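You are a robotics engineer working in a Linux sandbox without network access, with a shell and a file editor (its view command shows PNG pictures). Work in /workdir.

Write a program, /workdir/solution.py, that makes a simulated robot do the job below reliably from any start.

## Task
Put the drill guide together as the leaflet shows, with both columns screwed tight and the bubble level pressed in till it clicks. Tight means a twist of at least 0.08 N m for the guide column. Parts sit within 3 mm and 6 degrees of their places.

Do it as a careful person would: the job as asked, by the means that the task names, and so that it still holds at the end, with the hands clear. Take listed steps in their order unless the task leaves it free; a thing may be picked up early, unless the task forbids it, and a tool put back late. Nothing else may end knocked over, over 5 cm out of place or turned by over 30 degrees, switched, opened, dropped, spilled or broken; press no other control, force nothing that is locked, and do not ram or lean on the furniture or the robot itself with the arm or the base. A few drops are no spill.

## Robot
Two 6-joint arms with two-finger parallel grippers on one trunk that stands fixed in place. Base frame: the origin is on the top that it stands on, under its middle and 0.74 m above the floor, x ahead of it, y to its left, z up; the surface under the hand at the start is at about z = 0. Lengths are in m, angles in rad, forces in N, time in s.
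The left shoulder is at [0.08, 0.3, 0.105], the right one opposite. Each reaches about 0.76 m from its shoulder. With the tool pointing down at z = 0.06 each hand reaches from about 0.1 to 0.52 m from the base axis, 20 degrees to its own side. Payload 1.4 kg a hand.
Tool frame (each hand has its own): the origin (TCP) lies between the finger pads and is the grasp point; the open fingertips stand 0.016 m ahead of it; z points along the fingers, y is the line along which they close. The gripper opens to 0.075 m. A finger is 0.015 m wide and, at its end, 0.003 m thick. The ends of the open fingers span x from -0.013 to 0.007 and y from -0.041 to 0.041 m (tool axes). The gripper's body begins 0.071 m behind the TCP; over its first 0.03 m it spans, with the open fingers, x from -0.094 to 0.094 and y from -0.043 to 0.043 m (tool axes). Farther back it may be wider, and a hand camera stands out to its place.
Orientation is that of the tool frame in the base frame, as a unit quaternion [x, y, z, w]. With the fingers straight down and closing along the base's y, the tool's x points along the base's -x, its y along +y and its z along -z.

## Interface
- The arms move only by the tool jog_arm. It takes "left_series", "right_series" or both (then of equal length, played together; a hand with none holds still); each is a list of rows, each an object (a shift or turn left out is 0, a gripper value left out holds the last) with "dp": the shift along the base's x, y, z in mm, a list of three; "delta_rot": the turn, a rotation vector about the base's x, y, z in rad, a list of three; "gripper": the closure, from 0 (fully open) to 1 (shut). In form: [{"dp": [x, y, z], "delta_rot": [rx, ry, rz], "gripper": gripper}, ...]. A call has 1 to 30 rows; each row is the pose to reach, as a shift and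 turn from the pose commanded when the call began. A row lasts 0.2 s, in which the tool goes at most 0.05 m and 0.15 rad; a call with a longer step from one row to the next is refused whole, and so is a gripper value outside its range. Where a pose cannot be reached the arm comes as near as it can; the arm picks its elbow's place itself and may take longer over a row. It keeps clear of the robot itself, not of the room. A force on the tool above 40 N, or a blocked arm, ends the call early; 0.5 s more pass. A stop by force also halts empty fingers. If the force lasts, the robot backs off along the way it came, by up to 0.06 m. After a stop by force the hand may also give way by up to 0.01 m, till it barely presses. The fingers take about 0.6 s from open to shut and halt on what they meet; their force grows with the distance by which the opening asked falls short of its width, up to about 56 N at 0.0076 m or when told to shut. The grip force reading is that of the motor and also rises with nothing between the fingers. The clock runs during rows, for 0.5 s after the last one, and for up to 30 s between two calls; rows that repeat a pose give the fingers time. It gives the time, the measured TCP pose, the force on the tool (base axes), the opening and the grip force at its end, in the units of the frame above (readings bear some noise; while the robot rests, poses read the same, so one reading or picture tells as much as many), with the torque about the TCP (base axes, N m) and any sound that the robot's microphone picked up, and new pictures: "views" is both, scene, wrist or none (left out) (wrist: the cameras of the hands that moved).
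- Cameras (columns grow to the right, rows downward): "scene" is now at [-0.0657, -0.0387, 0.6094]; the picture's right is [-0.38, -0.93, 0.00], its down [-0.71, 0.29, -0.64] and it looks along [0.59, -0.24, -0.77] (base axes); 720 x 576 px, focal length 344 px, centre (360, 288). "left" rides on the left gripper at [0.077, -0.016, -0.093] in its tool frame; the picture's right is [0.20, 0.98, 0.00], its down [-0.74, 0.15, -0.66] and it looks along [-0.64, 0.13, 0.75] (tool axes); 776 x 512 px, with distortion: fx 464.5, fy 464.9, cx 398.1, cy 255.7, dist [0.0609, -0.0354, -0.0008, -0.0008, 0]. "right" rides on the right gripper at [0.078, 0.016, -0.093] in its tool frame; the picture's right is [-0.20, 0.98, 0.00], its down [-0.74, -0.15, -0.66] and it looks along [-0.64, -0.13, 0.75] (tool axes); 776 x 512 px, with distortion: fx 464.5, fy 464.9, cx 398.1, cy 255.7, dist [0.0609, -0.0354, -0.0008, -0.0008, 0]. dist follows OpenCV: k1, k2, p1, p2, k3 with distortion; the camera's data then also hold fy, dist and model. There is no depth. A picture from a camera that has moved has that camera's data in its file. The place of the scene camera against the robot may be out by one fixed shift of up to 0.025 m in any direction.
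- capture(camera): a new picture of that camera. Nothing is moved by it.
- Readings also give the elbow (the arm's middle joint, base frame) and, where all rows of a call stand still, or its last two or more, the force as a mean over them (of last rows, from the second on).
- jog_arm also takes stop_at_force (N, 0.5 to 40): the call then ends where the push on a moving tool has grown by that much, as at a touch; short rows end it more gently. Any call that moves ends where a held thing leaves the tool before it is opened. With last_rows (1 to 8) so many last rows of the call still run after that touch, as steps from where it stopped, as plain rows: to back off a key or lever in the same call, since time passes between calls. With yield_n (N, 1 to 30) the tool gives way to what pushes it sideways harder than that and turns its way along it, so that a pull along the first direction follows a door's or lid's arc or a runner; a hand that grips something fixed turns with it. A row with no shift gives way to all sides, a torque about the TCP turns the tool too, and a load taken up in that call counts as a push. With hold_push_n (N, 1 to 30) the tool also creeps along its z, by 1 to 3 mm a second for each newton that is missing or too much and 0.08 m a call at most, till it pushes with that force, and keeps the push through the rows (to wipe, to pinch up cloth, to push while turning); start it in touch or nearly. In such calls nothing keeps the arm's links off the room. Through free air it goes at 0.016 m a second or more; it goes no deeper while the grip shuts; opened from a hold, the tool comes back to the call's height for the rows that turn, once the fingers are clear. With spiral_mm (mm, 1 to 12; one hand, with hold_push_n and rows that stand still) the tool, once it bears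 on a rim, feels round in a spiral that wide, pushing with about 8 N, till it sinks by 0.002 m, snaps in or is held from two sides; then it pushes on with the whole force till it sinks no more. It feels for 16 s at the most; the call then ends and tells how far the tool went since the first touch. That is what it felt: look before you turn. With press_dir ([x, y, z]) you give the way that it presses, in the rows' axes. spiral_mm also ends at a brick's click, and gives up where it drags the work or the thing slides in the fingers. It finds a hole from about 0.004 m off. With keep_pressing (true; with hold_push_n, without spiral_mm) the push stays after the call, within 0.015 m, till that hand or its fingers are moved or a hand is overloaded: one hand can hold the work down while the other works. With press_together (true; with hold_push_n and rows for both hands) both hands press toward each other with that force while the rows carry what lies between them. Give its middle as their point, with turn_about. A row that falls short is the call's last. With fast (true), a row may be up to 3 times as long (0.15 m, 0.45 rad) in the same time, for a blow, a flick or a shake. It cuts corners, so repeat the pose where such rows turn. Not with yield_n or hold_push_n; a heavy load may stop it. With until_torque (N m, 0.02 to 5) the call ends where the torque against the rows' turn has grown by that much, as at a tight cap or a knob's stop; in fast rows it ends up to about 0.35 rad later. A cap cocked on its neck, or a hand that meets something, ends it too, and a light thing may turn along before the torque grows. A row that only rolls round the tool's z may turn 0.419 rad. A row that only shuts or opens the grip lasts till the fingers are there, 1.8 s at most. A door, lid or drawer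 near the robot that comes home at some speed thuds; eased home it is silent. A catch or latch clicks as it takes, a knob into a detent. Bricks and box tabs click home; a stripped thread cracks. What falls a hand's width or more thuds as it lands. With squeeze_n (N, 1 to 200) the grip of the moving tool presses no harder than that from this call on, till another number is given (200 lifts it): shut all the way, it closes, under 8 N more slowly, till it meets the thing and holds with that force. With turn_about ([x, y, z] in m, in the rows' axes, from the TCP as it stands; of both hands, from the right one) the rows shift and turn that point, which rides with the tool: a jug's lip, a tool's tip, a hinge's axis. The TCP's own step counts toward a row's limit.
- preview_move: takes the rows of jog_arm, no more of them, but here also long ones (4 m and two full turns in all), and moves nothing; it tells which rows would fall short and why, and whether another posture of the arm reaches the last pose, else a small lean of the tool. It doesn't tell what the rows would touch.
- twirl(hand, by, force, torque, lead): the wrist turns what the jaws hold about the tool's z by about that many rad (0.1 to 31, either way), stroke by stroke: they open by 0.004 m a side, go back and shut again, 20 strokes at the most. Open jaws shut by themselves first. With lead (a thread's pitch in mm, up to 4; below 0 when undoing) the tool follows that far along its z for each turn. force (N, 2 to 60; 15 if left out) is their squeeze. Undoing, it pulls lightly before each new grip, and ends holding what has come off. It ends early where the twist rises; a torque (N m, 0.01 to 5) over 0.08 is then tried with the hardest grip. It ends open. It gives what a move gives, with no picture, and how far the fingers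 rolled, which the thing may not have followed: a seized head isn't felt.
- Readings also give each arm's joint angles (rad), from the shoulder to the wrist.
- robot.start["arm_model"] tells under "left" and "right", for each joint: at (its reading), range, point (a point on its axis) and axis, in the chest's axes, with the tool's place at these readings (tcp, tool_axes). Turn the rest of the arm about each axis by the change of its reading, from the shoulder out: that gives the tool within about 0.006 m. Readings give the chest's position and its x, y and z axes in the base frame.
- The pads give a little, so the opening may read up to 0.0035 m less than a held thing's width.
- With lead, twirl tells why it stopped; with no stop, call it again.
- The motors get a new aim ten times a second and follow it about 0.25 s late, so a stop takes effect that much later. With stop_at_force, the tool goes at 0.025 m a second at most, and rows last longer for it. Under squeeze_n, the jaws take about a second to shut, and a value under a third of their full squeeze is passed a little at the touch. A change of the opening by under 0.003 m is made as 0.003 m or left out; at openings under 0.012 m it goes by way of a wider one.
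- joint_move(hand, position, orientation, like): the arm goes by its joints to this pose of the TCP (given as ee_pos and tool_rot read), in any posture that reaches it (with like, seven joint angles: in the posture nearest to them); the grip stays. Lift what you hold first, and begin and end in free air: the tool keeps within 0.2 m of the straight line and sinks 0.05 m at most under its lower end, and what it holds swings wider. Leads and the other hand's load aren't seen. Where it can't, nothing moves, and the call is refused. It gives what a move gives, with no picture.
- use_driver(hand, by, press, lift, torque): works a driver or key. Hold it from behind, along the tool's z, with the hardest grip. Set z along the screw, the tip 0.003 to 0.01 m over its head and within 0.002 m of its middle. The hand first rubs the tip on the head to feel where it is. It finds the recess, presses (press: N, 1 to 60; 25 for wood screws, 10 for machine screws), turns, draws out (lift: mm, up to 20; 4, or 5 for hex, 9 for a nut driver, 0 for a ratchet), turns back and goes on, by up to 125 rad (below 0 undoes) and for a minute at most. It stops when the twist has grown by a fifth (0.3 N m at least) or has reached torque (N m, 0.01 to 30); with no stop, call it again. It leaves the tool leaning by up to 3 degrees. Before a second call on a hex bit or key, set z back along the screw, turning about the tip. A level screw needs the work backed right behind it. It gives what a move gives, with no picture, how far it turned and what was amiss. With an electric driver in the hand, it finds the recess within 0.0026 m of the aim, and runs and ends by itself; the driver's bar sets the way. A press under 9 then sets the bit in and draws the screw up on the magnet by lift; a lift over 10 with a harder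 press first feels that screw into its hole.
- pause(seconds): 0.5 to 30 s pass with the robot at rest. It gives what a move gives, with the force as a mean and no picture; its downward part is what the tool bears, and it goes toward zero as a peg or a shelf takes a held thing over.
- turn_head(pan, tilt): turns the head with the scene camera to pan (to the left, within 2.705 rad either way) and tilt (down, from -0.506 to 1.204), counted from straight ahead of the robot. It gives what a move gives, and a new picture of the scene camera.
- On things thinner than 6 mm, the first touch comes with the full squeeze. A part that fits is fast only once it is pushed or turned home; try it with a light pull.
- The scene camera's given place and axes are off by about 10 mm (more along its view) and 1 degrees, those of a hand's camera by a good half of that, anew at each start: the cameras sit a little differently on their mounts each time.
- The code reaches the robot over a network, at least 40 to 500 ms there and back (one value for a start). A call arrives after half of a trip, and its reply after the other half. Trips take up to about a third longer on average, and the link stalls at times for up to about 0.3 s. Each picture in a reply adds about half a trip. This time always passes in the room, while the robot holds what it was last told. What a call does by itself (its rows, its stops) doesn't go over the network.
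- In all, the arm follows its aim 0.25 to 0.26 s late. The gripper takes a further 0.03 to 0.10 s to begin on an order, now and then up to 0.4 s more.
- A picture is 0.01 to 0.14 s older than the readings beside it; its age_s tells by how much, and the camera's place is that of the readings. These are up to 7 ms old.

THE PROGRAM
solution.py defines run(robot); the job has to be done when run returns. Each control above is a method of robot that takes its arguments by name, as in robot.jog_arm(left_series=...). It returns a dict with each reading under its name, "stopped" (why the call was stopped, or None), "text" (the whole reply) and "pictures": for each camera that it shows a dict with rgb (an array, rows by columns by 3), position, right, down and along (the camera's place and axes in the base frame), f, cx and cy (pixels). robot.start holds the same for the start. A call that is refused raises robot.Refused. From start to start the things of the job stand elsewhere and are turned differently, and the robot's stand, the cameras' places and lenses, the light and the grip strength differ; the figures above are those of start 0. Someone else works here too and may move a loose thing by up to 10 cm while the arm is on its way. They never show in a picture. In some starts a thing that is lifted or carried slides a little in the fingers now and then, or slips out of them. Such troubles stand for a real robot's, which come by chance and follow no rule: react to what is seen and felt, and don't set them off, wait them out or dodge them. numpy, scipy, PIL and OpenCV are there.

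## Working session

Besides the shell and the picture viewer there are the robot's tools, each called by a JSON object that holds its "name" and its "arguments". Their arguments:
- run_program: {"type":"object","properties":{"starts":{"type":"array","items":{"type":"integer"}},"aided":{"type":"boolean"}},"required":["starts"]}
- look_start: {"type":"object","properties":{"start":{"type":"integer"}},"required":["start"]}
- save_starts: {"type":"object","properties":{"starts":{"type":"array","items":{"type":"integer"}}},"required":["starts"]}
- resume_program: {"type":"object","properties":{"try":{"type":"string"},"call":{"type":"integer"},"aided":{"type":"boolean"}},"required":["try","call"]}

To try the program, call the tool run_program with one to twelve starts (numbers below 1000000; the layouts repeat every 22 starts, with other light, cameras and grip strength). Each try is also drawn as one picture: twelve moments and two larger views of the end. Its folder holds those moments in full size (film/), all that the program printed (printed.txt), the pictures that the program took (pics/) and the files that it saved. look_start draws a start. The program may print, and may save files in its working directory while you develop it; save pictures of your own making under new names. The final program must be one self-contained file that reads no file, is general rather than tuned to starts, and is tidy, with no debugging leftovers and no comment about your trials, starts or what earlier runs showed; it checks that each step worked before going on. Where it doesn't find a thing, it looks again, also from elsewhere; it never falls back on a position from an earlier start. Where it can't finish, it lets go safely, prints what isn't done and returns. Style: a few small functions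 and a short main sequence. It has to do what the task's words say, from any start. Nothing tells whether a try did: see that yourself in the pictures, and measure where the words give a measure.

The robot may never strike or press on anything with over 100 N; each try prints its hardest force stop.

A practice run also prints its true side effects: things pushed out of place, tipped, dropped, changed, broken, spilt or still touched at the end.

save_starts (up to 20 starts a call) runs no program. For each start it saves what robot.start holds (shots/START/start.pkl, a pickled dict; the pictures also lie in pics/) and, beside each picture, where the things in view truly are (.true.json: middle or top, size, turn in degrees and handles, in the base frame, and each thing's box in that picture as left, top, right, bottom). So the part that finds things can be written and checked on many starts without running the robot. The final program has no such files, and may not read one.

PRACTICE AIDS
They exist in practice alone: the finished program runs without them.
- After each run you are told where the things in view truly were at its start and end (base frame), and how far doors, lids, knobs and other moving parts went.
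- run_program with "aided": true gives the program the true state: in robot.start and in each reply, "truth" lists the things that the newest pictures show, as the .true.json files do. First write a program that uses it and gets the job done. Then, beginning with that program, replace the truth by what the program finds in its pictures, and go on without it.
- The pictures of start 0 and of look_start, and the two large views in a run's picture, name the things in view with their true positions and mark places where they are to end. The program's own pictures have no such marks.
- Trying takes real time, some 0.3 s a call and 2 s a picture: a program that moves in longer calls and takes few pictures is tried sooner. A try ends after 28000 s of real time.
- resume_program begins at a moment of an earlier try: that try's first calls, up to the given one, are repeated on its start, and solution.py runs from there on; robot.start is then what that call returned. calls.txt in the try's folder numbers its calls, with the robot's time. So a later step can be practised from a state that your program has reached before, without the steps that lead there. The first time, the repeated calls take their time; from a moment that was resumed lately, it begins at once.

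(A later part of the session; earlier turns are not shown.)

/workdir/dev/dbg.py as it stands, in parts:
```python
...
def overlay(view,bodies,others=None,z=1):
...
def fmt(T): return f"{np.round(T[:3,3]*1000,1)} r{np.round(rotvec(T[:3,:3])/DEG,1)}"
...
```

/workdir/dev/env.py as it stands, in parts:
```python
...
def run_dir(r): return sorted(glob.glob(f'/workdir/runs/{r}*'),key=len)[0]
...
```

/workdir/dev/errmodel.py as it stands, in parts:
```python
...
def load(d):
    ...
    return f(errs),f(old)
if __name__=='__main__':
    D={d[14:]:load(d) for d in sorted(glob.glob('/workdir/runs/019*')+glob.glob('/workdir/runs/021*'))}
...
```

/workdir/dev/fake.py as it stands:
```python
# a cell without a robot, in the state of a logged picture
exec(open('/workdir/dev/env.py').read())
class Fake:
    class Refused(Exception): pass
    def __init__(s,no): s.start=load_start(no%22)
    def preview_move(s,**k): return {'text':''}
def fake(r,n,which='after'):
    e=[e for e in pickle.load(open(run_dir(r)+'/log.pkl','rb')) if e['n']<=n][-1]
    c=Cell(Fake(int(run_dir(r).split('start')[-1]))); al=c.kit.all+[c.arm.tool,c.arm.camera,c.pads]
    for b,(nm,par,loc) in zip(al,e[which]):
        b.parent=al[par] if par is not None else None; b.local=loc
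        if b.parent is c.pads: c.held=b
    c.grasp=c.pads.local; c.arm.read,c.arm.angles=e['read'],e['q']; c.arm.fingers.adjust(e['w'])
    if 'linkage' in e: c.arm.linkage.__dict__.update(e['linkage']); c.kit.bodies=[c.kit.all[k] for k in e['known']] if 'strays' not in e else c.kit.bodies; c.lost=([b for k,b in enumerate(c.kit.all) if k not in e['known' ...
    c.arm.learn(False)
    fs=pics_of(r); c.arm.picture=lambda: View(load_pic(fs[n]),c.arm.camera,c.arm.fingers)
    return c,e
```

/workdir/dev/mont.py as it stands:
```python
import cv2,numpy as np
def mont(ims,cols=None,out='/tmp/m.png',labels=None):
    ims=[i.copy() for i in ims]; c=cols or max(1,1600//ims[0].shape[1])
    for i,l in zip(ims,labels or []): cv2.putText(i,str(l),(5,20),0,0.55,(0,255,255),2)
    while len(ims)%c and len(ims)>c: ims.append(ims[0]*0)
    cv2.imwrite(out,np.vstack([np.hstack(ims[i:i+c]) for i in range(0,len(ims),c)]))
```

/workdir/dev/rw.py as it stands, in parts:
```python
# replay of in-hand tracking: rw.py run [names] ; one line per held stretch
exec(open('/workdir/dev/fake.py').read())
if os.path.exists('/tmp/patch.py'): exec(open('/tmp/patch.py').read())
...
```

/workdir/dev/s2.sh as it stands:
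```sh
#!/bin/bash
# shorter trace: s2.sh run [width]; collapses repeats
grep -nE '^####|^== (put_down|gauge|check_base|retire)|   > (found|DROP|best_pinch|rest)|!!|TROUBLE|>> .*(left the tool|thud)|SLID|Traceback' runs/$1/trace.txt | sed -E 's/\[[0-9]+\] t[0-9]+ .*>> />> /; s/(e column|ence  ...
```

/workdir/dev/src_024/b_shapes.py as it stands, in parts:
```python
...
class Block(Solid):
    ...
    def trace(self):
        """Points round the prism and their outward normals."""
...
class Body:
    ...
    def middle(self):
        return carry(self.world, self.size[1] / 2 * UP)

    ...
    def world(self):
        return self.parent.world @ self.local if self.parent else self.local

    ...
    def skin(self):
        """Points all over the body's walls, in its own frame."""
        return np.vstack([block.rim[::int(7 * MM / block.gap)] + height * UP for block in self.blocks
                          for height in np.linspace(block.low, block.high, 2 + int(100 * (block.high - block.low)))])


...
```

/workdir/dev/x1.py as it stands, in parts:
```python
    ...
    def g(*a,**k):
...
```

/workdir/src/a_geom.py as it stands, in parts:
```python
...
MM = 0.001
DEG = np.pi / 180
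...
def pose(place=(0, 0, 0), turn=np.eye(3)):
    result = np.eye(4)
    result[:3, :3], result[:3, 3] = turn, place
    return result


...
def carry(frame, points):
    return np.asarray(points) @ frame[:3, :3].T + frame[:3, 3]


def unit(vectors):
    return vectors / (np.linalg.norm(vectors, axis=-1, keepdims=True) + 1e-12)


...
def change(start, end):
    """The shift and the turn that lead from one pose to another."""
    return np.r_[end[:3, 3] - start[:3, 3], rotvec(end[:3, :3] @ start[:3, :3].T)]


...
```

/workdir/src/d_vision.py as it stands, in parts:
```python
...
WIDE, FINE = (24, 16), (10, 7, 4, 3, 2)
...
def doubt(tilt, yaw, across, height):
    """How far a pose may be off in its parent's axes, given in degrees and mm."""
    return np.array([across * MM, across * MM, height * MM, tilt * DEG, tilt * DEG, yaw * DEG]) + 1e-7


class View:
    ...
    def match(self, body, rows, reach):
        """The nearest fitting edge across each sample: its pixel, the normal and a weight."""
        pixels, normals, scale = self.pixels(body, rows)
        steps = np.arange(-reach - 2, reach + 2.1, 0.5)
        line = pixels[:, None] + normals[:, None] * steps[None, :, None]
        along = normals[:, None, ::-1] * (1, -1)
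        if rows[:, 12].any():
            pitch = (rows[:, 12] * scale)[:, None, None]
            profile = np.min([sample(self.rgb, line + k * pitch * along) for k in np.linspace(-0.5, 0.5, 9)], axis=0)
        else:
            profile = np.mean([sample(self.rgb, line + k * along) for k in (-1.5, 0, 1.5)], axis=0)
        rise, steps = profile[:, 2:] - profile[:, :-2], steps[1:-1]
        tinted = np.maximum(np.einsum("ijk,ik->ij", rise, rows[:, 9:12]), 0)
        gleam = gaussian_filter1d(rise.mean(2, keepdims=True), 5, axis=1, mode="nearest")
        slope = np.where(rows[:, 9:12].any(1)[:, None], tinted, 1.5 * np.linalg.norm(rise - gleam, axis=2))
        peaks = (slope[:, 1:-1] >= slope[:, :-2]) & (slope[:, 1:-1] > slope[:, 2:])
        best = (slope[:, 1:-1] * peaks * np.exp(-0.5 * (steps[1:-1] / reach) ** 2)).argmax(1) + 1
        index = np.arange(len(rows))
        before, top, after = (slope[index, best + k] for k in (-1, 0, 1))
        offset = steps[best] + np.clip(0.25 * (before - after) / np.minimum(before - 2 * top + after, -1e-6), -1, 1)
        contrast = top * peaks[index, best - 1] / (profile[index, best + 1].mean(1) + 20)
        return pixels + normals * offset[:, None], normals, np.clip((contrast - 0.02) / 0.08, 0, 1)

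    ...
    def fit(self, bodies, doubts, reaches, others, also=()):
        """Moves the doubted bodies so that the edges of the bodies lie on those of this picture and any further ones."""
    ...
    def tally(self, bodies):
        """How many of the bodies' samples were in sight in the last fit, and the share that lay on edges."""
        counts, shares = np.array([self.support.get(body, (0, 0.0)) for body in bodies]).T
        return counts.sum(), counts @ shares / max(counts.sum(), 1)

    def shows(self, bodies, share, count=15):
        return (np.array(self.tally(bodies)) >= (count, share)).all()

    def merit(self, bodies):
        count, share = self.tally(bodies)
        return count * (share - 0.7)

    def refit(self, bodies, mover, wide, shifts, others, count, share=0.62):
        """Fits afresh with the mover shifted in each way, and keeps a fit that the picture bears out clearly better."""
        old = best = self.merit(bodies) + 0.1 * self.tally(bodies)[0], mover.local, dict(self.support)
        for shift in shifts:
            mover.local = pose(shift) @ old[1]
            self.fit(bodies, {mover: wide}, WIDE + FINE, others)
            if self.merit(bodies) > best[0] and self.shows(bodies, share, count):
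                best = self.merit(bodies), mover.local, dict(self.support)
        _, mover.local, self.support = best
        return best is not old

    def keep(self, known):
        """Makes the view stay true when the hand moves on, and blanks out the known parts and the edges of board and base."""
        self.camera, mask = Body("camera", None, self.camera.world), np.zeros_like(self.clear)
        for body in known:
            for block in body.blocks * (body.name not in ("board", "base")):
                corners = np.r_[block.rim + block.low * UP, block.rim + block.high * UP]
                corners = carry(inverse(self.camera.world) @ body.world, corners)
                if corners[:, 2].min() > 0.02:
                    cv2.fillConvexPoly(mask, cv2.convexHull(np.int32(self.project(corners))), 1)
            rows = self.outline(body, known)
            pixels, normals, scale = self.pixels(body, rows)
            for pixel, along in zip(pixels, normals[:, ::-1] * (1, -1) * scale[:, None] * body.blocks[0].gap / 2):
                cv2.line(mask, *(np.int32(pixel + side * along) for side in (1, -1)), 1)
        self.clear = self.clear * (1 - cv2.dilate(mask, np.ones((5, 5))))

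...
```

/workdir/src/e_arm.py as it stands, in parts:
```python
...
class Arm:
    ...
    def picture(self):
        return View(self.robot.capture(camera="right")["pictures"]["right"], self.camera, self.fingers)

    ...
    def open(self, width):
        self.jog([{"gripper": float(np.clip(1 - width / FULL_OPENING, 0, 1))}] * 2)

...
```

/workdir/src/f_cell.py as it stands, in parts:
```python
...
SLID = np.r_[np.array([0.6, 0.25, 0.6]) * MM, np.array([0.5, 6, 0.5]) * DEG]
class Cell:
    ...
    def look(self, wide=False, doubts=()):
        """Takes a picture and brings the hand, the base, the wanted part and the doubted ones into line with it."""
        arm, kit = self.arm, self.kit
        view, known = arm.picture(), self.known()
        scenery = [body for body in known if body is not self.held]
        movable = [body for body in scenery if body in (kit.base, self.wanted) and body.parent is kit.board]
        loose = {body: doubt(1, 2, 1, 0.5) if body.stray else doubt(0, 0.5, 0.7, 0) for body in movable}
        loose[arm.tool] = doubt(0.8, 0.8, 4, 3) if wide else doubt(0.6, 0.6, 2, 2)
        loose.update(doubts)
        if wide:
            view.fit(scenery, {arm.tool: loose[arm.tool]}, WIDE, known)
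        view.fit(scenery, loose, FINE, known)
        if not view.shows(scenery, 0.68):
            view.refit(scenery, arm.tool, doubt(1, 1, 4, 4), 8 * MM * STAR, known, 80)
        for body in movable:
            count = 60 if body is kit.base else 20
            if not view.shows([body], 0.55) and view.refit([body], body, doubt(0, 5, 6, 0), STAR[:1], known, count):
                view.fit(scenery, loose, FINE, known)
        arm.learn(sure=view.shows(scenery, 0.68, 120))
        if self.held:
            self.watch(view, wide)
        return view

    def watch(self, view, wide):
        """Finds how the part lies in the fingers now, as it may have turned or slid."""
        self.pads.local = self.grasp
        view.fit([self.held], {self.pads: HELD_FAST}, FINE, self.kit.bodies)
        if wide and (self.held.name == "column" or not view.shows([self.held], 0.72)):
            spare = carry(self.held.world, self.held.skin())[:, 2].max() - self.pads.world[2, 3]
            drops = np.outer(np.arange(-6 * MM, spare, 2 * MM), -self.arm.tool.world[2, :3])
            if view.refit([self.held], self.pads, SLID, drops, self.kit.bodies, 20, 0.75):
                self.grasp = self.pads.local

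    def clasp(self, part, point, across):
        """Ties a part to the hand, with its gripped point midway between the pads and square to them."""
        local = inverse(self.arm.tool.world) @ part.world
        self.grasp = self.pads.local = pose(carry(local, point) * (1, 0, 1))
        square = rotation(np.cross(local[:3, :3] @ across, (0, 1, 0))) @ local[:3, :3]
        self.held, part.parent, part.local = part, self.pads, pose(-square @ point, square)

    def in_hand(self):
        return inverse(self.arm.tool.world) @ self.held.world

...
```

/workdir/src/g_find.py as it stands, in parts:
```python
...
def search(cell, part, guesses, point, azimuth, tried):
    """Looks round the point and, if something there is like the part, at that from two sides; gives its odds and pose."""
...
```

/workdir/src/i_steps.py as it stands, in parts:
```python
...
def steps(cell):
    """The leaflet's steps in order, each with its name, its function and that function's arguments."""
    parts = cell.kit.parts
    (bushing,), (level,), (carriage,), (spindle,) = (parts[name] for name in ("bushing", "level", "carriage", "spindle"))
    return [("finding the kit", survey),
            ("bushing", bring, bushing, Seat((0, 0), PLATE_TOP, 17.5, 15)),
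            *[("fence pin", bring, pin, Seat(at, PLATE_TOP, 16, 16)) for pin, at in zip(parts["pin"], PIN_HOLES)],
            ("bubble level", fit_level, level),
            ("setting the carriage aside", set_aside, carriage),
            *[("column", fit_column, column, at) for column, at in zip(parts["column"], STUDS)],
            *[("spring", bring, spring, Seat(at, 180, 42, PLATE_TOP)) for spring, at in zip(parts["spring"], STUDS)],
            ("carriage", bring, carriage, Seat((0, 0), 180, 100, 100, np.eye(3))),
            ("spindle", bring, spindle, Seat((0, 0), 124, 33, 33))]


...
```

```bash
cd /workdir
for r in runs/02[1357]_*; do f=$r/trace.txt; [ -f $f ] || continue; grep -n -B2 "left the tool" $f | grep -A0 -E "left the tool" | while read l; do n=${l%%:*}; st=$(head -$n $f | grep -E '^####|^== pick' | tail -1); echo "$r $st :: $(echo $l | cut -c1-150)"; done; done | sed 's/runs\///' | cut -c1-210 | head -40; grep -n -B8 -A3 "left the tool" runs/025_start5/trace.txt | cut -c1-200 | head -30
```

```text
021_start1 == pick spindle Seat(at=(0, 0), mouth=124, rest=33, home=33) :: 821: [588] t916 n8 dp[ 0. 0. 64.] dr[0. 0. 0.] -> [604.5 -80.3 175.9] F[-1. -0.2 0.1] M[ 0.02 0. -0.03] w0.0 gf9.3 >> stopped in row 5 
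021_start15 == pick spring Seat(at=(-48, 0), mouth=180, rest=42, home=30.1) :: 776: [577] t1046 n11 dp[103. 49.2 204.7] dr[-0.4 0.4 -7.6] -> [ 243.7 -128.9 155.2] F[1.4 0. 0.5] M[-0.05 -0.01 -0.03] w4.7 gf0.0 >
021_start16 == pick carriage Seat(at=(85, -105), mouth=0, rest=0, home=0) :: 249: [154] t159 n6 dp[-70.1 -69.3 49.2] dr[ 0.1 -0.9 0.1] -> [ 473.7 -226. 107.8] F[ 1. -1.1 0.1] M[ 0. 0. -0.01] w0.0 gf42.5 >> stop
021_start20 == pick pin Seat(at=(-24, 36), mouth=30.1, rest=16, home=16) :: 142: [89] t122 n4 dp[ 0. 0. 30.] dr[0. 0. 0.] -> [ 241.3 -178.9 81.1] F[ 1.7 1.2 -2.1] M[-0.03 -0.04 -0.04] w0.0 gf12.3 >> stopped in 
025_start2 == pick spindle :: 906: [646] t906 n7 dp[ 0.6 0.2 63.9] dr[ 0. 0. -0.] -> [599.8 -77.4 190.6] F[-2.1 -0.7 -1. ] M[ 0. -0.01 0.04] w0.0 gf28.9 >> stopped in row 7 (right 
025_start20 == pick pin :: 134: [87] t132 n4 dp[ 0.1 0.1 30. ] dr[ 0. -0. -0.] -> [ 241.6 -178.3 79.9] F[-1.6 -1.1 -1.4] M[ 0.05 -0.06 0.01] w0.0 gf4.2 >> stopped in row 4 (righ
025_start5 == pick column :: 309: [194] t225 n6 dp[-0.5 -0.7 49.9] dr[-0. -0. 0.] -> [249. -68.7 177.3] F[-0.3 -1.1 -2.7] M[ 0. 0.02 -0.01] w0.0 gf10.5 >> stopped in row 5 (right 
027_start26 == pick column :: 1302: [844] t1971 n3 dp[ -8.6 -26.9 23.3] dr[-0.4 0.3 7. ] -> [ 460.5 -121.9 195.7] F[-0.7 -1.1 -1. ] M[0.05 0.01 0. ] w0.0 gf17.8 >> stopped in row 3
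027_start27 == pick column :: 1014: [639] t1181 n4 dp[-26.3 24. 55.1] dr[ 0.1 -2.6 -17.1] -> [ 441.5 -150.3 217.3] F[-0.8 -0.1 -0.8] M[ 0.06 0.02 -0.05] w0.0 gf45.7 >> stopped in r
027_start29 == pick pin :: 155: [96] t114 n5 dp[74.3 8.2 23.5] dr[ 0.1 -0.1 0.9] -> [ 319.4 -184.9 124.9] F[-0.8 -0.6 -0.6] M[-0.01 -0.02 -0.03] w0.0 gf9.7 >> stopped in row 5 (
027_start29 #### step finding the kit :: --
027_start29 == pick column :: 1205: [752] t1181 n5 dp[ 17.6 1.1 -24.7] dr[-6.1 -4.6 -0.5] -> [375.2 -99. 155.4] F[ 0.7 -0.7 1.8] M[-0.03 0.08 0.04] w0.0 gf44.5 >> stopped in row 5 
301-  [189] t219 n3 dp[  1.8  20.6 -10.7] dr[ 0.6 -0.1  0.3] stop_at_force=25 -> [248.7 -67.9 104.4] F[-0.5 -1.8 -0.5] M[-0.03  0.    0.01] w32.7 gf0.0
302-  pic76 pick tcp[255.3 -66.2  98.3] off[ 6.6  1.7 -6.1] fix[ 0.2 -0.5  0. ] boar29/1.00 base94/0.91 pin23/0.96 pin55/0.96 colu152/0.92 colu84/1.00 spri35/0.83
303-  [191] t222 n4 dp[0 0 0] dr[0. 0. 0.] g1.00 squeeze_n=35 -> [248.8 -67.8 104.6] F[-0.3 -0.1  0.5] M[0.03 0.06 0.02] w15.5 gf35.2
304-  pic77 pick tcp[254.9 -65.6  98.4] off[ 6.1  2.2 -6.2] fix[-0.5  0.5 -0.1] boar29/1.00 base93/0.91 pin22/0.95 pin55/0.96 colu80/0.85 colu85/1.00 spri34/0.85
305-      column [-150.4   35.1    0. ] r[ 0.3 -0.4  0.1] e column [178. -78.  87.] y3.0 t0 | e column [252. -74.  87.] y3.0 t0
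306-  [193] t224 n4 dp[-0.3 -0.4 25. ] dr[-0.  0.  0.]  -> [249.2 -68.4 127.7] F[ 0.2  0.4 -3.5] M[ 0.02 -0.05  0.  ] w15.5 gf34.9
307-== carry_over column [48  0]
308-== lift column
309:  [194] t225 n6 dp[-0.5 -0.7 49.9] dr[-0. -0.  0.]  -> [249.  -68.7 177.3] F[-0.3 -1.1 -2.7] M[ 0.    0.02 -0.01] w0.0 gf10.5 >> stopped in row 5 (right hand): the held thing left the tool; the co
310-   !! lift the column did not come up
311-== recover column [48  0]
312-  [195] t227 n2 dp[0 0 0] dr[0. 0. 0.] g0.56  -> [249.2 -69.  177.7] F[-0.8 -0.2 -0.3] M[-0.02  0.   -0.03] w33.0 gf0.1
```

```bash
cd /workdir; cat dev/vm.py; python dev/vm.py 027_start32 150 0 650 512 0.8 154 155 156 157
```

```text
import sys,cv2,numpy as np
# mont.py run out x0 y0 x1 y1 zoom n n n
run=sys.argv[1]; x0,y0,x1,y1=map(int,sys.argv[2:6]); z=float(sys.argv[6]); ims=[]
for n in sys.argv[7:]:
    im=cv2.imread(f'/workdir/runs/{run}/v{int(n):03d}.jpg')[y0:y1,x0:x1]; im=cv2.resize(im,None,fx=z,fy=z,interpolation=cv2.INTER_CUBIC)
    cv2.putText(im,n,(5,25),0,0.8,(0,255,255),2); ims.append(im)
c=max(1,1600//ims[0].shape[1])
while len(ims)%c and len(ims)>c: ims.append(ims[0]*0)
cv2.imwrite('/tmp/m.png',np.vstack([np.hstack(ims[i:i+c]) for i in range(0,len(ims),c)]))
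```

View /tmp/m.png

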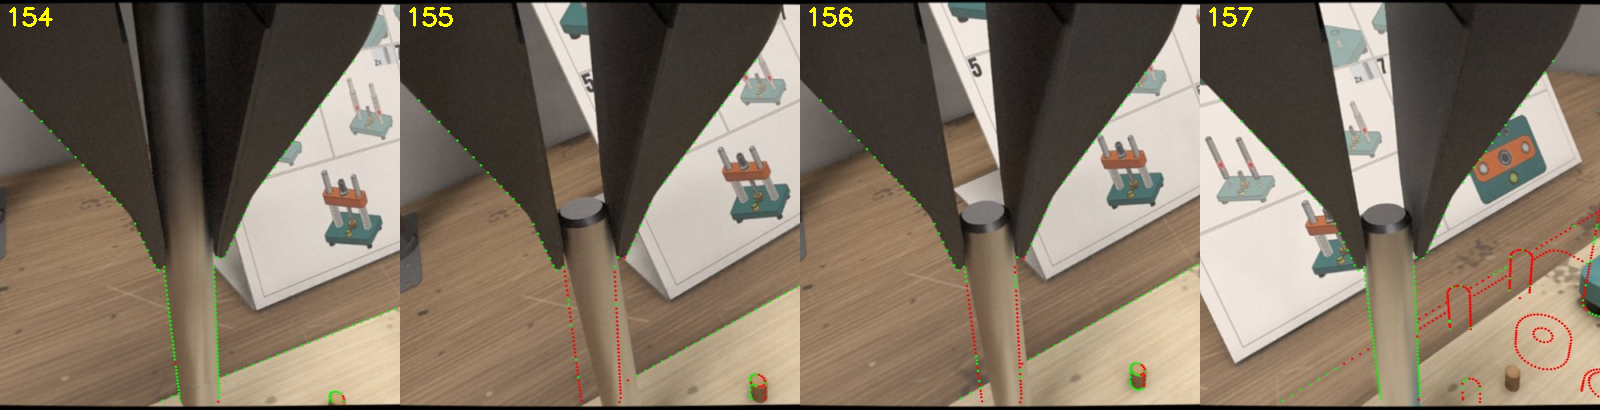

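```bash
cd /workdir; cat > /tmp/k2.py <<'E'
exec(open('/workdir/dev/fake.py').read())
ims=[]
for n in (155,157):
    c,e=fake('027_start32',n); v=c.arm.picture(); p=c.held; g=c.pads.local.copy()
    print(n,fmt(g))
    res=[]
    for d in np.arange(40,84,3):
        c.pads.local=pose(-d*MM*c.arm.tool.world[2,:3])@g
        v.fit([p],{c.pads:np.r_[np.array([1.5,0.5,1.5])*MM,np.array([3,6,3])*DEG]},WIDE+FINE,c.kit.bodies)
        res.append((v.merit([p]),c.pads.local.copy())); print(d,np.round(v.tally([p]),2),np.round(change(g,c.pads.local)/doubt(1,1,1,1),1))
    c.pads.local=max(res,key=first)[1]
    ims.append(overlay(v,[p],c.kit.bodies,2)[300:1024,500:1000])
cv2.imwrite('/tmp/m.png',np.hstack(ims))
E
python /tmp/k2.py
```

```text
155 [ 0.4 -0.  14.2] r[ 0.1  0.  -0. ]
40 [124.     0.48] [13.8 -5.5 38.3  3.   1.5 -1.3]
43 [122.     0.41] [15.9 -7.  40.9 -0.3  2.6  0.1]
46 [123.     0.39] [15.2 -7.1 41.8  0.2  2.9 -0.1]
49 [120.     0.34] [17.8 -8.3 44.5 -1.7 -4.6  0.6]
52 [120.     0.31] [18.3 -8.5 47.7 -1.9 -4.1  0.6]
55 [118.     0.33] [20.3 -9.  49.2 -1.3 -4.7  0.4]
58 [114.     0.34] [21.7 -9.5 53.6 -1.4 -3.5  0.5]
61 [111.     0.27] [ 23.1 -10.5  54.2  -0.6  -3.8   0.2]
64 [100.     0.28] [ 24.4 -10.9  58.7  -1.4   1.1   0.6]
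67 [107.     0.25] [ 25.4 -11.3  61.    0.4  -0.3  -0.1]
70 [107.     0.26] [ 26.1 -11.8  63.4   0.1  -2.1  -0. ]
73 [100.     0.25] [ 27.4 -12.3  66.6  -0.1   0.7   0. ]
76 [102.     0.27] [ 29.1 -13.   68.9  -0.7   0.    0.3]
79 [117.     0.28] [ 29.6 -13.3  71.8  -0.8  -3.    0.3]
82 [116.     0.28] [ 31.5 -13.9  75.3   0.6   1.5  -0.3]
157 [ 0.3  0.  14.2] r[-0.  -0.6  0. ]
40 [105.     0.63] [12.5 -0.5 38.1 -0.5  1.9  0.2]
43 [136.     0.68] [11.8 -0.8 39.2  1.4 -7.  -0.4]
46 [111.     0.55] [14.9 -1.2 44.1  1.4  1.  -0.6]
49 [125.     0.42] [15.4 -1.7 47.4  2.3 -3.  -0.8]
52 [111.     0.23] [17.3 -3.2 48.6  2.5  2.  -1.1]
55 [112.     0.28] [18.2 -3.8 50.6  2.3  4.8 -1.1]
58 [126.     0.25] [20.1 -3.7 54.6  4.4 -1.  -1.6]
61 [117.    0.2] [21.2 -4.2 57.2  2.9  2.3 -1.2]
64 [119.     0.42] [23.8 -4.5 61.5  3.3  0.3 -1.3]
67 [120.     0.48] [23.2 -4.4 62.9  2.9  1.1 -1.1]
70 [119.     0.37] [22.9 -4.8 64.   3.1  1.8 -1.3]
73 [116.     0.43] [21.9 -4.8 65.3  3.   1.9 -1.2]
76 [127.    0.3] [26.9 -5.2 71.4  4.5 -1.1 -1.7]
79 [122.     0.37] [27.3 -5.5 73.4  4.3  1.1 -1.7]
82 [120.    0.3] [28.3 -5.7 76.3  4.1  5.4 -2. ]
```

View /tmp/m.png

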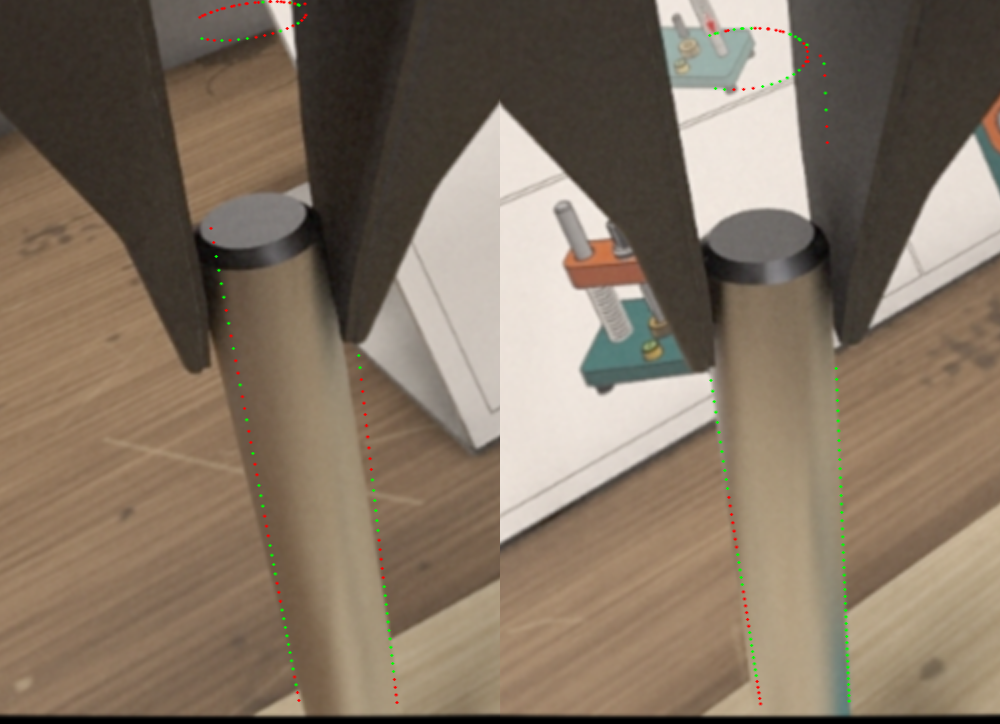

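```bash
cd /workdir; cp -r src dev/src_027; python - <<'E'
import re
p='src/d_vision.py'; s=open(p).read()
old=s[s.index('    def refit('):s.index('    def keep(')]
new='''    def refit(self, bodies, mover, wide, shifts, others, count, share=0.62, slider=None):
        """Fits afresh with the mover or the slider shifted in each way, and keeps a fit that is clearly better."""
        slider = slider or mover
        old = best = self.merit(bodies) + 0.1 * self.tally(bodies)[0], mover.local, slider.local, dict(self.support)
        for shift in shifts:
            mover.local, slider.local = old[1], pose(shift) @ old[2]
            self.fit(bodies, {mover: wide}, WIDE + FINE, others)
            if self.merit(bodies) > best[0] and self.shows(bodies, share, count):
                best = self.merit(bodies), mover.local, slider.local, dict(self.support)
        _, mover.local, slider.local, self.support = best
        return best is not old

'''
s=s.replace(old,new); open(p,'w').write(s)
p='src/f_cell.py'; s=open(p).read()
old=s[s.index('        if wide and (self.held.name'):s.index('    def clasp(')]
new='''        if wide:
            down = unit(-self.arm.tool.world[2, :3] * (1, 0, 1))
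            spare = 17 * MM * down[2] - (carry(self.in_hand(), self.held.skin()) @ down).min()
            drops = np.outer(np.arange(-6 * MM, spare, 2 * MM), down)
            if view.refit([self.held], self.pads, SLID, drops, self.kit.bodies, 20, 0.7, self.held):
                self.grasp = self.pads.local

'''
s=s.replace(old,new); open(p,'w').write(s)
E
cat > /tmp/k3.py <<'E'
# re-run watch on logged wide looks with a held part and compare with truth
exec(open('/workdir/dev/fake.py').read())
import time
NAMES={'bushing':'bushing','pin':'fence pin','level':'level','column':'column','spring':'spring','carriage':'carriage','spindle':'spindle'}
def truth_of(e,part):
    t=e['truth'] or []
    if isinstance(t,dict): t=t.get('things',[])
    c=[x for x in t if NAMES[part.name] in x['name']]
    if not c: return None
    return min(c,key=lambda x:np.linalg.norm(np.array(x['centre'])-part.middle))
if __name__=='__main__':
  for r in sys.argv[1:]:
    L=pickle.load(open(run_dir(r)+'/log.pkl','rb')); seen=0
    for k,e in enumerate(L):
        if e['tag'] not in('lift','recover'): continue
        c,_=fake(r,e['n'])
        if not c.held: continue
        p=c.held; al=c.kit.all+[c.arm.tool,c.arm.camera,c.pads]
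        p.local=e['before'][al.index(p)][2]; c.grasp=e['before'][-1][2]
        seen+=1
        if seen>40: break
        v=c.arm.picture(); c.pads.local=c.grasp; z0=p.middle[2]; t=time.time(); l=p.local
        c.watch(v,True); T=truth_of(e,p)
        if T is None: continue
        d=(p.middle[2]-T['centre'][2])*1000; d0=(z0-T['centre'][2])*1000
        print(r,e['n'],p.name,f'before {d0:.0f} after {d:.0f} share',np.round(v.tally([p]),2),'tilt',round(np.arccos(p.world[2,2])/DEG),T.get('tilt'),'SLID'*(l is not p.local),f'{time.time()-t:.1f}s',flush=True)
E
timeout 580 python /tmp/k3.py 027_start32 027_start27 | cut -c1-110
```

```text
027_start32 10 bushing before 0 after 0 share [68.    0.87] tilt 0 0  0.2s
027_start32 11 bushing before 1 after 0 share [66.    0.95] tilt 1 1  0.2s
027_start32 27 pin before -0 after -0 share [38.    0.89] tilt 0 0  0.3s
027_start32 28 pin before 1 after 1 share [38.  1.] tilt 1 0  0.3s
027_start32 42 pin before -0 after -0 share [42.    0.93] tilt 0 1  0.3s
027_start32 43 pin before 0 after 0 share [42.  1.] tilt 0 0  0.3s
027_start32 58 level before 1 after 1 share [60.    0.62] tilt 1 0  0.2s
027_start32 59 level before 1 after 1 share [60.    0.75] tilt 1 1  0.2s
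027_start32 70 carriage before -0 after -0 share [143.     0.91] tilt 2 2  0.5s
027_start32 79 carriage before -0 after -0 share [175.     0.94] tilt 1 1  0.4s
027_start32 80 carriage before -0 after 0 share [174.     0.91] tilt 1 0  0.6s
027_start32 81 carriage before 0 after 0 share [175.     0.94] tilt 0 0  0.4s
027_start32 82 carriage before 0 after 0 share [175.     0.92] tilt 0 0  0.6s
027_start32 83 carriage before -0 after -0 share [175.     0.94] tilt 0 0  0.4s
027_start32 84 carriage before -1 after -1 share [175.     0.94] tilt 0 0  0.4s
027_start32 85 carriage before 0 after 0 share [176.     0.93] tilt 0 0  0.4s
027_start32 86 carriage before -0 after -0 share [176.     0.94] tilt 0 0  0.4s
027_start32 93 column before -0 after -27 share [102.     0.93] tilt 1 1 SLID 1.5s
027_start32 108 column before -0 after -0 share [46.  1.] tilt 82 81  0.6s
027_start32 109 column before 3 after 3 share [45.  1.] tilt 4 3  1.0s
027_start32 154 column before 0 after 0 share [69.    0.97] tilt 1 1  1.3s
027_start32 155 column before 64 after 64 share [69.    0.14] tilt 10 4  1.3s
027_start32 156 column before 66 after -0 share [119.     0.84] tilt 8 4 SLID 1.3s
027_start32 157 column before 63 after -4 share [117.     0.99] tilt 5 4 SLID 1.3s
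027_start32 162 column before 53 after 53 share [62.    0.89] tilt 4 9  1.1s
027_start32 163 column before 53 after 53 share [62.    0.84] tilt 4 9  1.1s
027_start32 164 column before 53 after 53 share [62.    0.85] tilt 4 9  1.1s
027_start32 165 column before 53 after 53 share [62.    0.89] tilt 4 9  1.1s
027_start32 166 column before 53 after 53 share [62.    0.87] tilt 4 9  1.3s
027_start32 167 column before 53 after 53 share [62.    0.87] tilt 4 9  1.1s
027_start32 168 column before 53 after 53 share [62.    0.87] tilt 4 9  1.2s
027_start32 169 column before 53 after 53 share [62.    0.87] tilt 4 9  1.1s
027_start32 170 column before 53 after 53 share [62.   0.9] tilt 4 9  1.1s
027_start32 171 column before 53 after 53 share [62.   0.9] tilt 4 9  1.5s
027_start32 172 column before 53 after 53 share [62.    0.92] tilt 4 9  1.7s
027_start32 173 column before 53 after 53 share [62.    0.92] tilt 4 9  1.1s
027_start32 174 column before 53 after 53 share [62.    0.94] tilt 4 9  1.1s
027_start32 175 column before 53 after 53 share [62.    0.92] tilt 4 9  1.1s
027_start32 176 column before 53 after 53 share [62.    0.94] tilt 4 9  1.1s
027_start32 177 column before 53 after 53 share [62.    0.92] tilt 4 9  1.1s
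027_start27 10 bushing before 0 after 0 share [65.   0.8] tilt 0 0  0.4s
027_start27 11 bushing before 0 after 0 share [65.    0.91] tilt 1 0  0.4s
027_start27 22 pin before 16 after -4 share [68.    0.91] tilt 3 0 SLID 0.4s
027_start27 23 pin before 17 after -0 share [63.    0.87] tilt 3 0 SLID 0.3s
027_start27 157 pin before 0 after 0 share [38.    0.95] tilt 0 0  0.3s
027_start27 158 pin before 0 after 0 share [38.    0.95] tilt 0 0  0.3s
027_start27 174 level before -1 after -1 share [47.    0.38] tilt 1 1  0.2s
027_start27 175 level before -0 after -0 share [47.    0.74] tilt 0 0  0.2s
027_start27 187 carriage before 0 after 0 share [134.     0.83] tilt 2 2  0.4s
027_start27 196 carriage before -0 after -0 share [134.     0.86] tilt 2 2  0.4s
027_start27 197 carriage before -1 after -1 share [134.     0.85] tilt 0 0  0.4s
027_start27 206 column before 0 after 0 share [70.    0.93] tilt 0 0  1.4s
027_start27 207 column before 0 after 0 share [70.    0.89] tilt 0 0  2.0s
027_start27 239 column before -1 after -1 share [70.    0.94] tilt 0 1  1.4s
027_start27 240 column before 63 after -0 share [111.     0.89] tilt 4 4 SLID 1.6s
027_start27 241 column before 70 after -1 share [114.     0.96] tilt 5 5 SLID 1.6s
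027_start27 242 column before 62 after 62 share [79.   0.2] tilt 11 6  2.1s
```

```bash
cd /workdir; cat > /tmp/k4.py <<'E'
exec(open('/workdir/dev/fake.py').read())
ims=[]
for a in sys.argv[1:]:
    r,n=a.split(':'); n=int(n)
    c,e=fake(r,n); p=c.held; al=c.kit.all+[c.arm.tool,c.arm.camera,c.pads]
    p.local=e['before'][al.index(p)][2]; c.grasp=e['before'][-1][2]
    v=c.arm.picture(); c.watch(v,True); print(a,v.tally([p]))
    im=overlay(v,[p],c.kit.bodies,2)[0:900,560:960]; ims.append(im)
cv2.imwrite('/tmp/m.png',np.hstack(ims))
E
python /tmp/k4.py 027_start32:93 027_start27:240 027_start27:174 027_start27:22
```

```text
027_start32:93 (np.float64(102.0), np.float64(0.9313725490196079))
027_start27:240 (np.float64(111.0), np.float64(0.8918918918918919))
027_start27:174 (np.float64(47.0), np.float64(0.3829787234042553))
027_start27:22 (np.float64(68.0), np.float64(0.9117647058823529))
```

View /tmp/m.png

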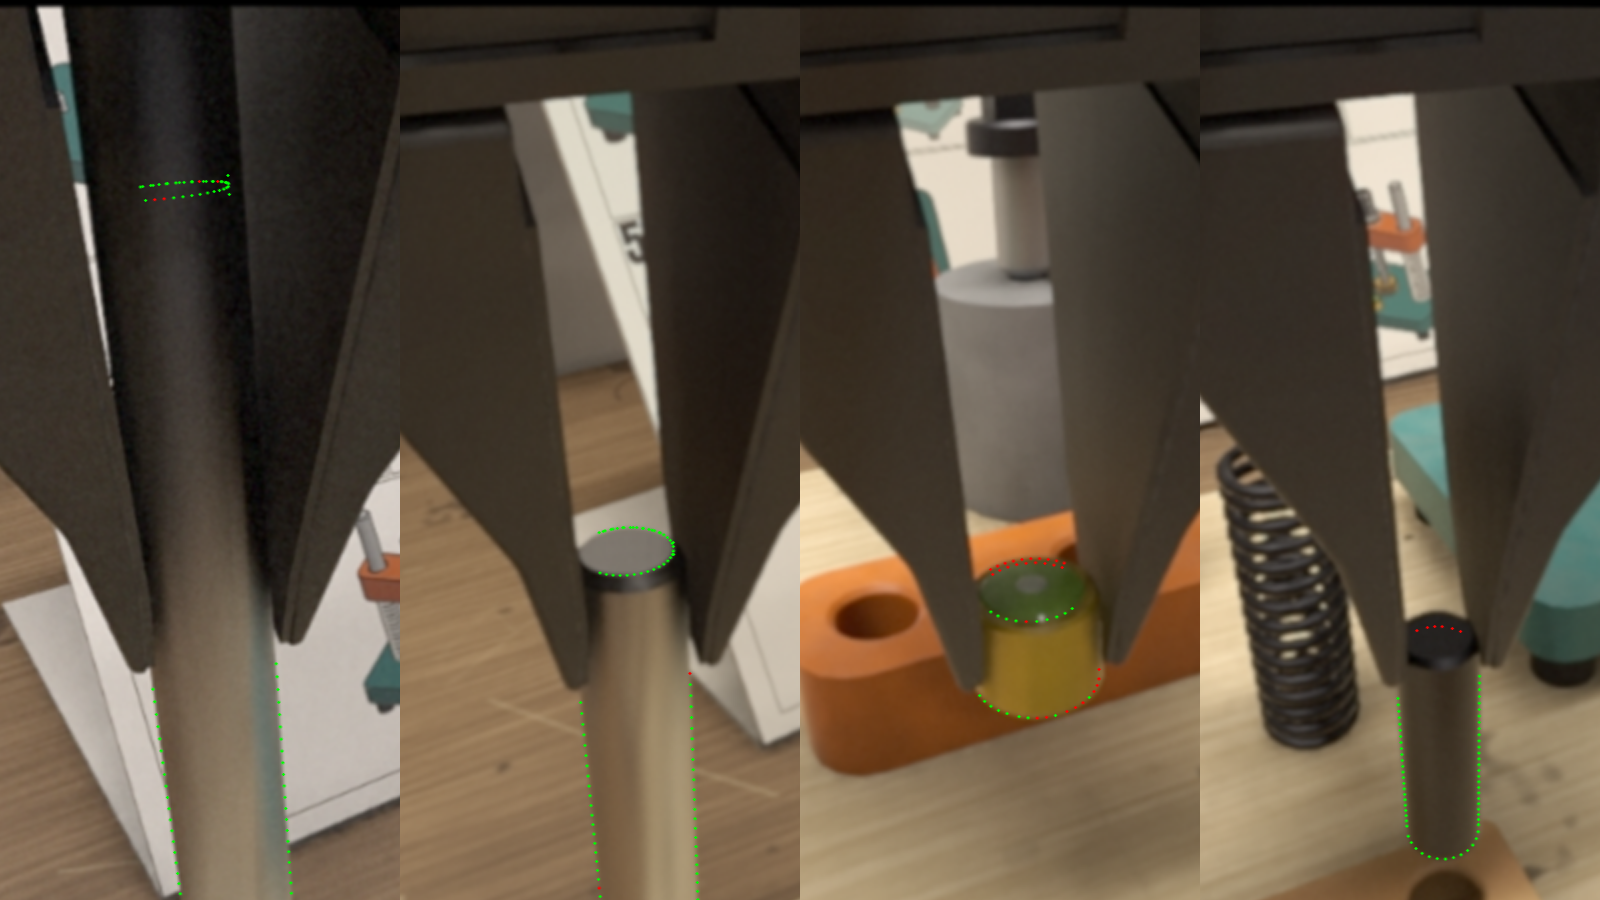

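```bash
cd /workdir; cat > /tmp/k5.py <<'E'
exec(open('/workdir/dev/fake.py').read())
for a in ['027_start32:93','027_start27:206','027_start26:93','027_start28:93','027_start29:93','027_start30:93','027_start31:80','027_start33:93','025_start1:40','025_start2:93','025_start3:93','025_start4:93']:
    r,n=a.split(':'); n=int(n)
    try: c,e=fake(r,n)
    except Exception as x: print(a,x); continue
    v=c.arm.picture(); g=v.rgb
    d=g[:,1:]-g[:,:-1]; lum=g[:,1:].mean(2); nd=np.linalg.norm(d,axis=2)
    hp=np.linalg.norm(g-cv2.GaussianBlur(g,(0,0),1.0),axis=2)
    print(a,'rise norm median by brightness',[round(float(np.median(nd[(lum>lo)&(lum<hi)])),2) for lo,hi in((5,25),(25,60),(60,130),(130,200),(200,250))],'hp q25/q50',np.percentile(hp,[25,50]))
E
python /tmp/k5.py
```

```text
027_start32:93 rise norm median by brightness [1.09, 1.45, 1.65, 1.32, 2.27] hp q25/q50 [0.47 0.88]
027_start27:206 rise norm median by brightness [0.54, 0.98, 1.04, 0.87, 0.51] hp q25/q50 [0.26 0.53]
027_start26:93 rise norm median by brightness [0.52, 0.67, 0.88, 0.72, 0.49] hp q25/q50 [0.28 0.59]
027_start28:93 rise norm median by brightness [0.73, 1.26, 1.77, 1.92, 0.6] hp q25/q50 [0.31 0.63]
027_start29:93 rise norm median by brightness [0.94, 0.88, 0.94, 0.89, nan] hp q25/q50 [0.37 0.67]
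027_start30:93 rise norm median by brightness [1.33, 1.78, 1.66, 2.03, 1.23] hp q25/q50 [0.56 1.01]
027_start31:80 rise norm median by brightness [0.56, 0.93, 0.9, 2.03, nan] hp q25/q50 [0.24 0.43]
027_start33:93 rise norm median by brightness [0.72, 1.03, 1.25, 1.97, 0.67] hp q25/q50 [0.32 0.64]
025_start1:40 rise norm median by brightness [1.03, 0.8, 1.28, 1.28, 0.72] hp q25/q50 [0.32 0.6 ]
025_start2:93 rise norm median by brightness [0.55, 1.51, 1.91, 1.57, 0.45] hp q25/q50 [0.25 0.52]
025_start3:93 rise norm median by brightness [0.97, 1.26, 1.51, 1.25, 0.84] hp q25/q50 [0.42 0.8 ]
025_start4:93 rise norm median by brightness [1.33, 1.84, 1.68, 1.4, nan] hp q25/q50 [0.56 1.03]
numpy/_core/fromnumeric.py:3860: RuntimeWarning: Mean of empty slice.
  return _methods._mean(a, axis=axis, dtype=dtype,
numpy/_core/_methods.py:144: RuntimeWarning: invalid value encountered in divide
  ret = ret.dtype.type(ret / rcount)
```

```bash
cd /workdir; python - <<'E'
p='src/d_vision.py'; s=open(p).read()
s=s.replace("(profile[index, best + 1].mean(1) + 20)","np.maximum(profile[index, best + 1].mean(1) + 20, 110)")
open(p,'w').write(s)
E
(timeout 570 python /tmp/k3.py 027_start32 027_start27 027_start26 027_start30 025_start1 025_start2 025_start3 025_start4 > /tmp/o1.txt &
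timeout 570 python /tmp/k3.py 027_start28 027_start29 027_start31 027_start33 025_start5 025_start20 025_start22 025_start23 025_start24 > /tmp/o2.txt; wait); cat /tmp/o1.txt /tmp/o2.txt | wc -l;  cat /tmp/o1.txt /tmp/o2.txt | awk '{a=$7; if(a<0)a=-a; if (a>2 || /SLID/) print}' | cut -c5-100 | grep -v "start32 1[67]"
```

```text
437
start32 109 column before 3 after 3 share [45.  1.] tilt 4 3  1.6s
start32 155 column before 64 after 64 share [69.    0.09] tilt 10 4  2.2s
start32 156 column before 66 after -0 share [118.     0.82] tilt 8 4 SLID 1.9s
start32 157 column before 63 after -4 share [117.     0.99] tilt 5 4 SLID 2.2s
start27 22 pin before 16 after -4 share [68.   0.9] tilt 3 0 SLID 0.3s
start27 23 pin before 17 after 1 share [64.    0.84] tilt 1 0 SLID 0.3s
start27 240 column before 63 after -1 share [112.     0.87] tilt 4 4 SLID 1.5s
start27 241 column before 70 after -1 share [114.     0.94] tilt 5 5 SLID 1.7s
start27 242 column before 62 after 62 share [79.    0.22] tilt 11 6  1.6s
start26 148 column before 4 after 4 share [62.   0.9] tilt 2 178  1.5s
start26 210 column before -13 after -13 share [64.    0.89] tilt 3 178  1.0s
start26 222 column before -11 after -11 share [67.    0.91] tilt 5 175  1.1s
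start26 237 column before -0 after 0 share [142.     0.91] tilt 89 88 SLID 0.6s
start26 257 column before -3 after -3 share [52.  1.] tilt 1 1  1.8s
start26 325 column before 65 after 65 share [78.    0.03] tilt 9 4  1.6s
start26 326 column before 69 after 69 share [76.    0.08] tilt 8 4  2.2s
start26 327 column before 70 after 0 share [117.     0.97] tilt 6 5 SLID 1.7s
start30 28 pin before 0 after -7 share [43.    0.95] tilt 9 1 SLID 0.3s
start30 71 carriage before 2 after -0 share [108.     0.84] tilt 4 4 SLID 0.4s
start30 135 column before 2 after -2 share [77.    0.95] tilt 6 3 SLID 1.9s
start30 255 carriage before 3 after -0 share [111.     0.89] tilt 6 6 SLID 0.7s
start1 26 pin before 0 after -7 share [46.    0.93] tilt 8 1 SLID 0.4s
start2 75 column before 4 after 4 share [72.    0.94] tilt 1 0  2.3s
start2 228 spindle before 0 after -0 share [95.    0.79] tilt 3 1 SLID 0.7s
start2 230 spindle before 3 after 3 share [96.   0.8] tilt 0 2  0.6s
start3 207 spindle before 3 after 3 share [110.     0.85] tilt 0 1  0.6s
start3 208 spindle before 3 after 3 share [110.     0.83] tilt 0 0  0.5s
start28 122 column before 3 after 4 share [79.    0.96] tilt 0 0  2.3s
start28 167 spring before 3 after 3 share [69.    0.99] tilt 1 1  0.6s
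start28 215 spring before 4 after 4 share [56.    0.93] tilt 1 2  0.5s
start29 58 pin before 4 after 4 share [47.    0.94] tilt 90 90  0.3s
start31 81 carriage before -0 after -1 share [128.    0.8] tilt 1 0 SLID 0.5s
start31 155 column before 4 after 4 share [71.   0.9] tilt 2 2  1.1s
start31 223 column before -3 after -1 share [73.    0.93] tilt 90 88 SLID 0.4s
start31 371 column before -3 after -3 share [74.    0.92] tilt 90 92  0.6s
start31 373 column before -3 after -3 share [73.    0.92] tilt 91 93  0.6s
start33 110 column before 3 after 3 share [80.    0.96] tilt 1 1  2.2s
start33 153 spring before 4 after 4 share [67.  1.] tilt 1 0  0.8s
start33 154 spring before 5 after 5 share [67.    0.99] tilt 0 1  0.8s
start20 90 column before 11 after 5 share [87.    0.83] tilt 3 5 SLID 2.1s
start20 91 column before 4 after 5 share [88.    0.75] tilt 1 7  1.7s
start20 217 spring before -3 after -3 share [67.    0.94] tilt 1 0  0.6s
start20 237 carriage before 4 after 1 share [101.     0.87] tilt 6 6 SLID 0.5s
start22 52 level before -1 after -1 share [45.    0.78] tilt 1 1 SLID 0.3s
start22 153 spring before 4 after 4 share [65.    0.98] tilt 1 0  0.5s
start24 212 spindle before 3 after 4 share [112.     0.84] tilt 0 1  0.5s
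start24 213 spindle before 5 after 5 share [112.     0.89] tilt 1 2  0.4s
```

```bash
cd /workdir; grep -A1 -E "^  pic28 " runs/027_start30/trace.txt | cut -c1-200;  grep -A1 -E "^  pic26 " runs/025_start1/trace.txt | cut -c1-200; python /tmp/k4.py 027_start30:28 025_start1:26 025_start20:90 025_start2:228; cat /tmp/o1.txt /tmp/o2.txt | python -c "
import sys,re,collections,numpy as np
d=collections.defaultdict(list)
for l in sys.stdin:
    w=l.split(); m=re.search(r'share \[\s*([\d.]+)\s+([\d.]+)',l)
    if abs(float(w[6]))<6: d[w[2]].append(float(m.group(2)))
for k,v in d.items(): print(k,len(v),np.round(np.percentile(v,[0,3,10,50]),2))"
```

```text
  pic28 lift tcp[435.6 -67.9  96.4] off[ 5.  -5.1 -2.7] fix[ 0.2 -2.7 -0.6] boar52/0.98 base135/1.00 bush44/0.93 carr67/1.00 stan115/1.00 spin88/0.38 pin39/0.87
     held [28.4 33.2 48.1] t 0  ence pin [ 235. -176.   33.] y-4.0 t0 | ence pin [435. -65.  81.] y-14.0 t1
  pic26 lift tcp[427.8 -73.2  97.4] off[-2.1  1.2 -1.2] fix[-0.7  0.3 -0.6] boar49/0.98 base132/1.00 bush31/1.00 carr38/1.00 stan102/1.00 spin72/0.42 pin39/0.82
     held [23.6 35.4 47. ] t 1  ence pin [ 239. -194.   33.] y-2.0 t0 | ence pin [430. -73.  80.] y-11.0 t1
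027_start30:28 (np.float64(43.0), np.float64(0.9534883720930233))
025_start1:26 (np.float64(46.0), np.float64(0.9347826086956522))
025_start20:90 (np.float64(87.0), np.float64(0.8275862068965517))
025_start2:228 (np.float64(95.0), np.float64(0.7894736842105263))
bushing 34 [0.51 0.64 0.66 0.82]
pin 100 [0.8  0.84 0.87 0.97]
level 32 [0.04 0.18 0.24 0.51]
carriage 61 [0.71 0.78 0.81 0.88]
column 108 [0.69 0.72 0.82 0.94]
spring 52 [0.54 0.58 0.71 0.95]
spindle 26 [0.67 0.74 0.79 0.84]
```

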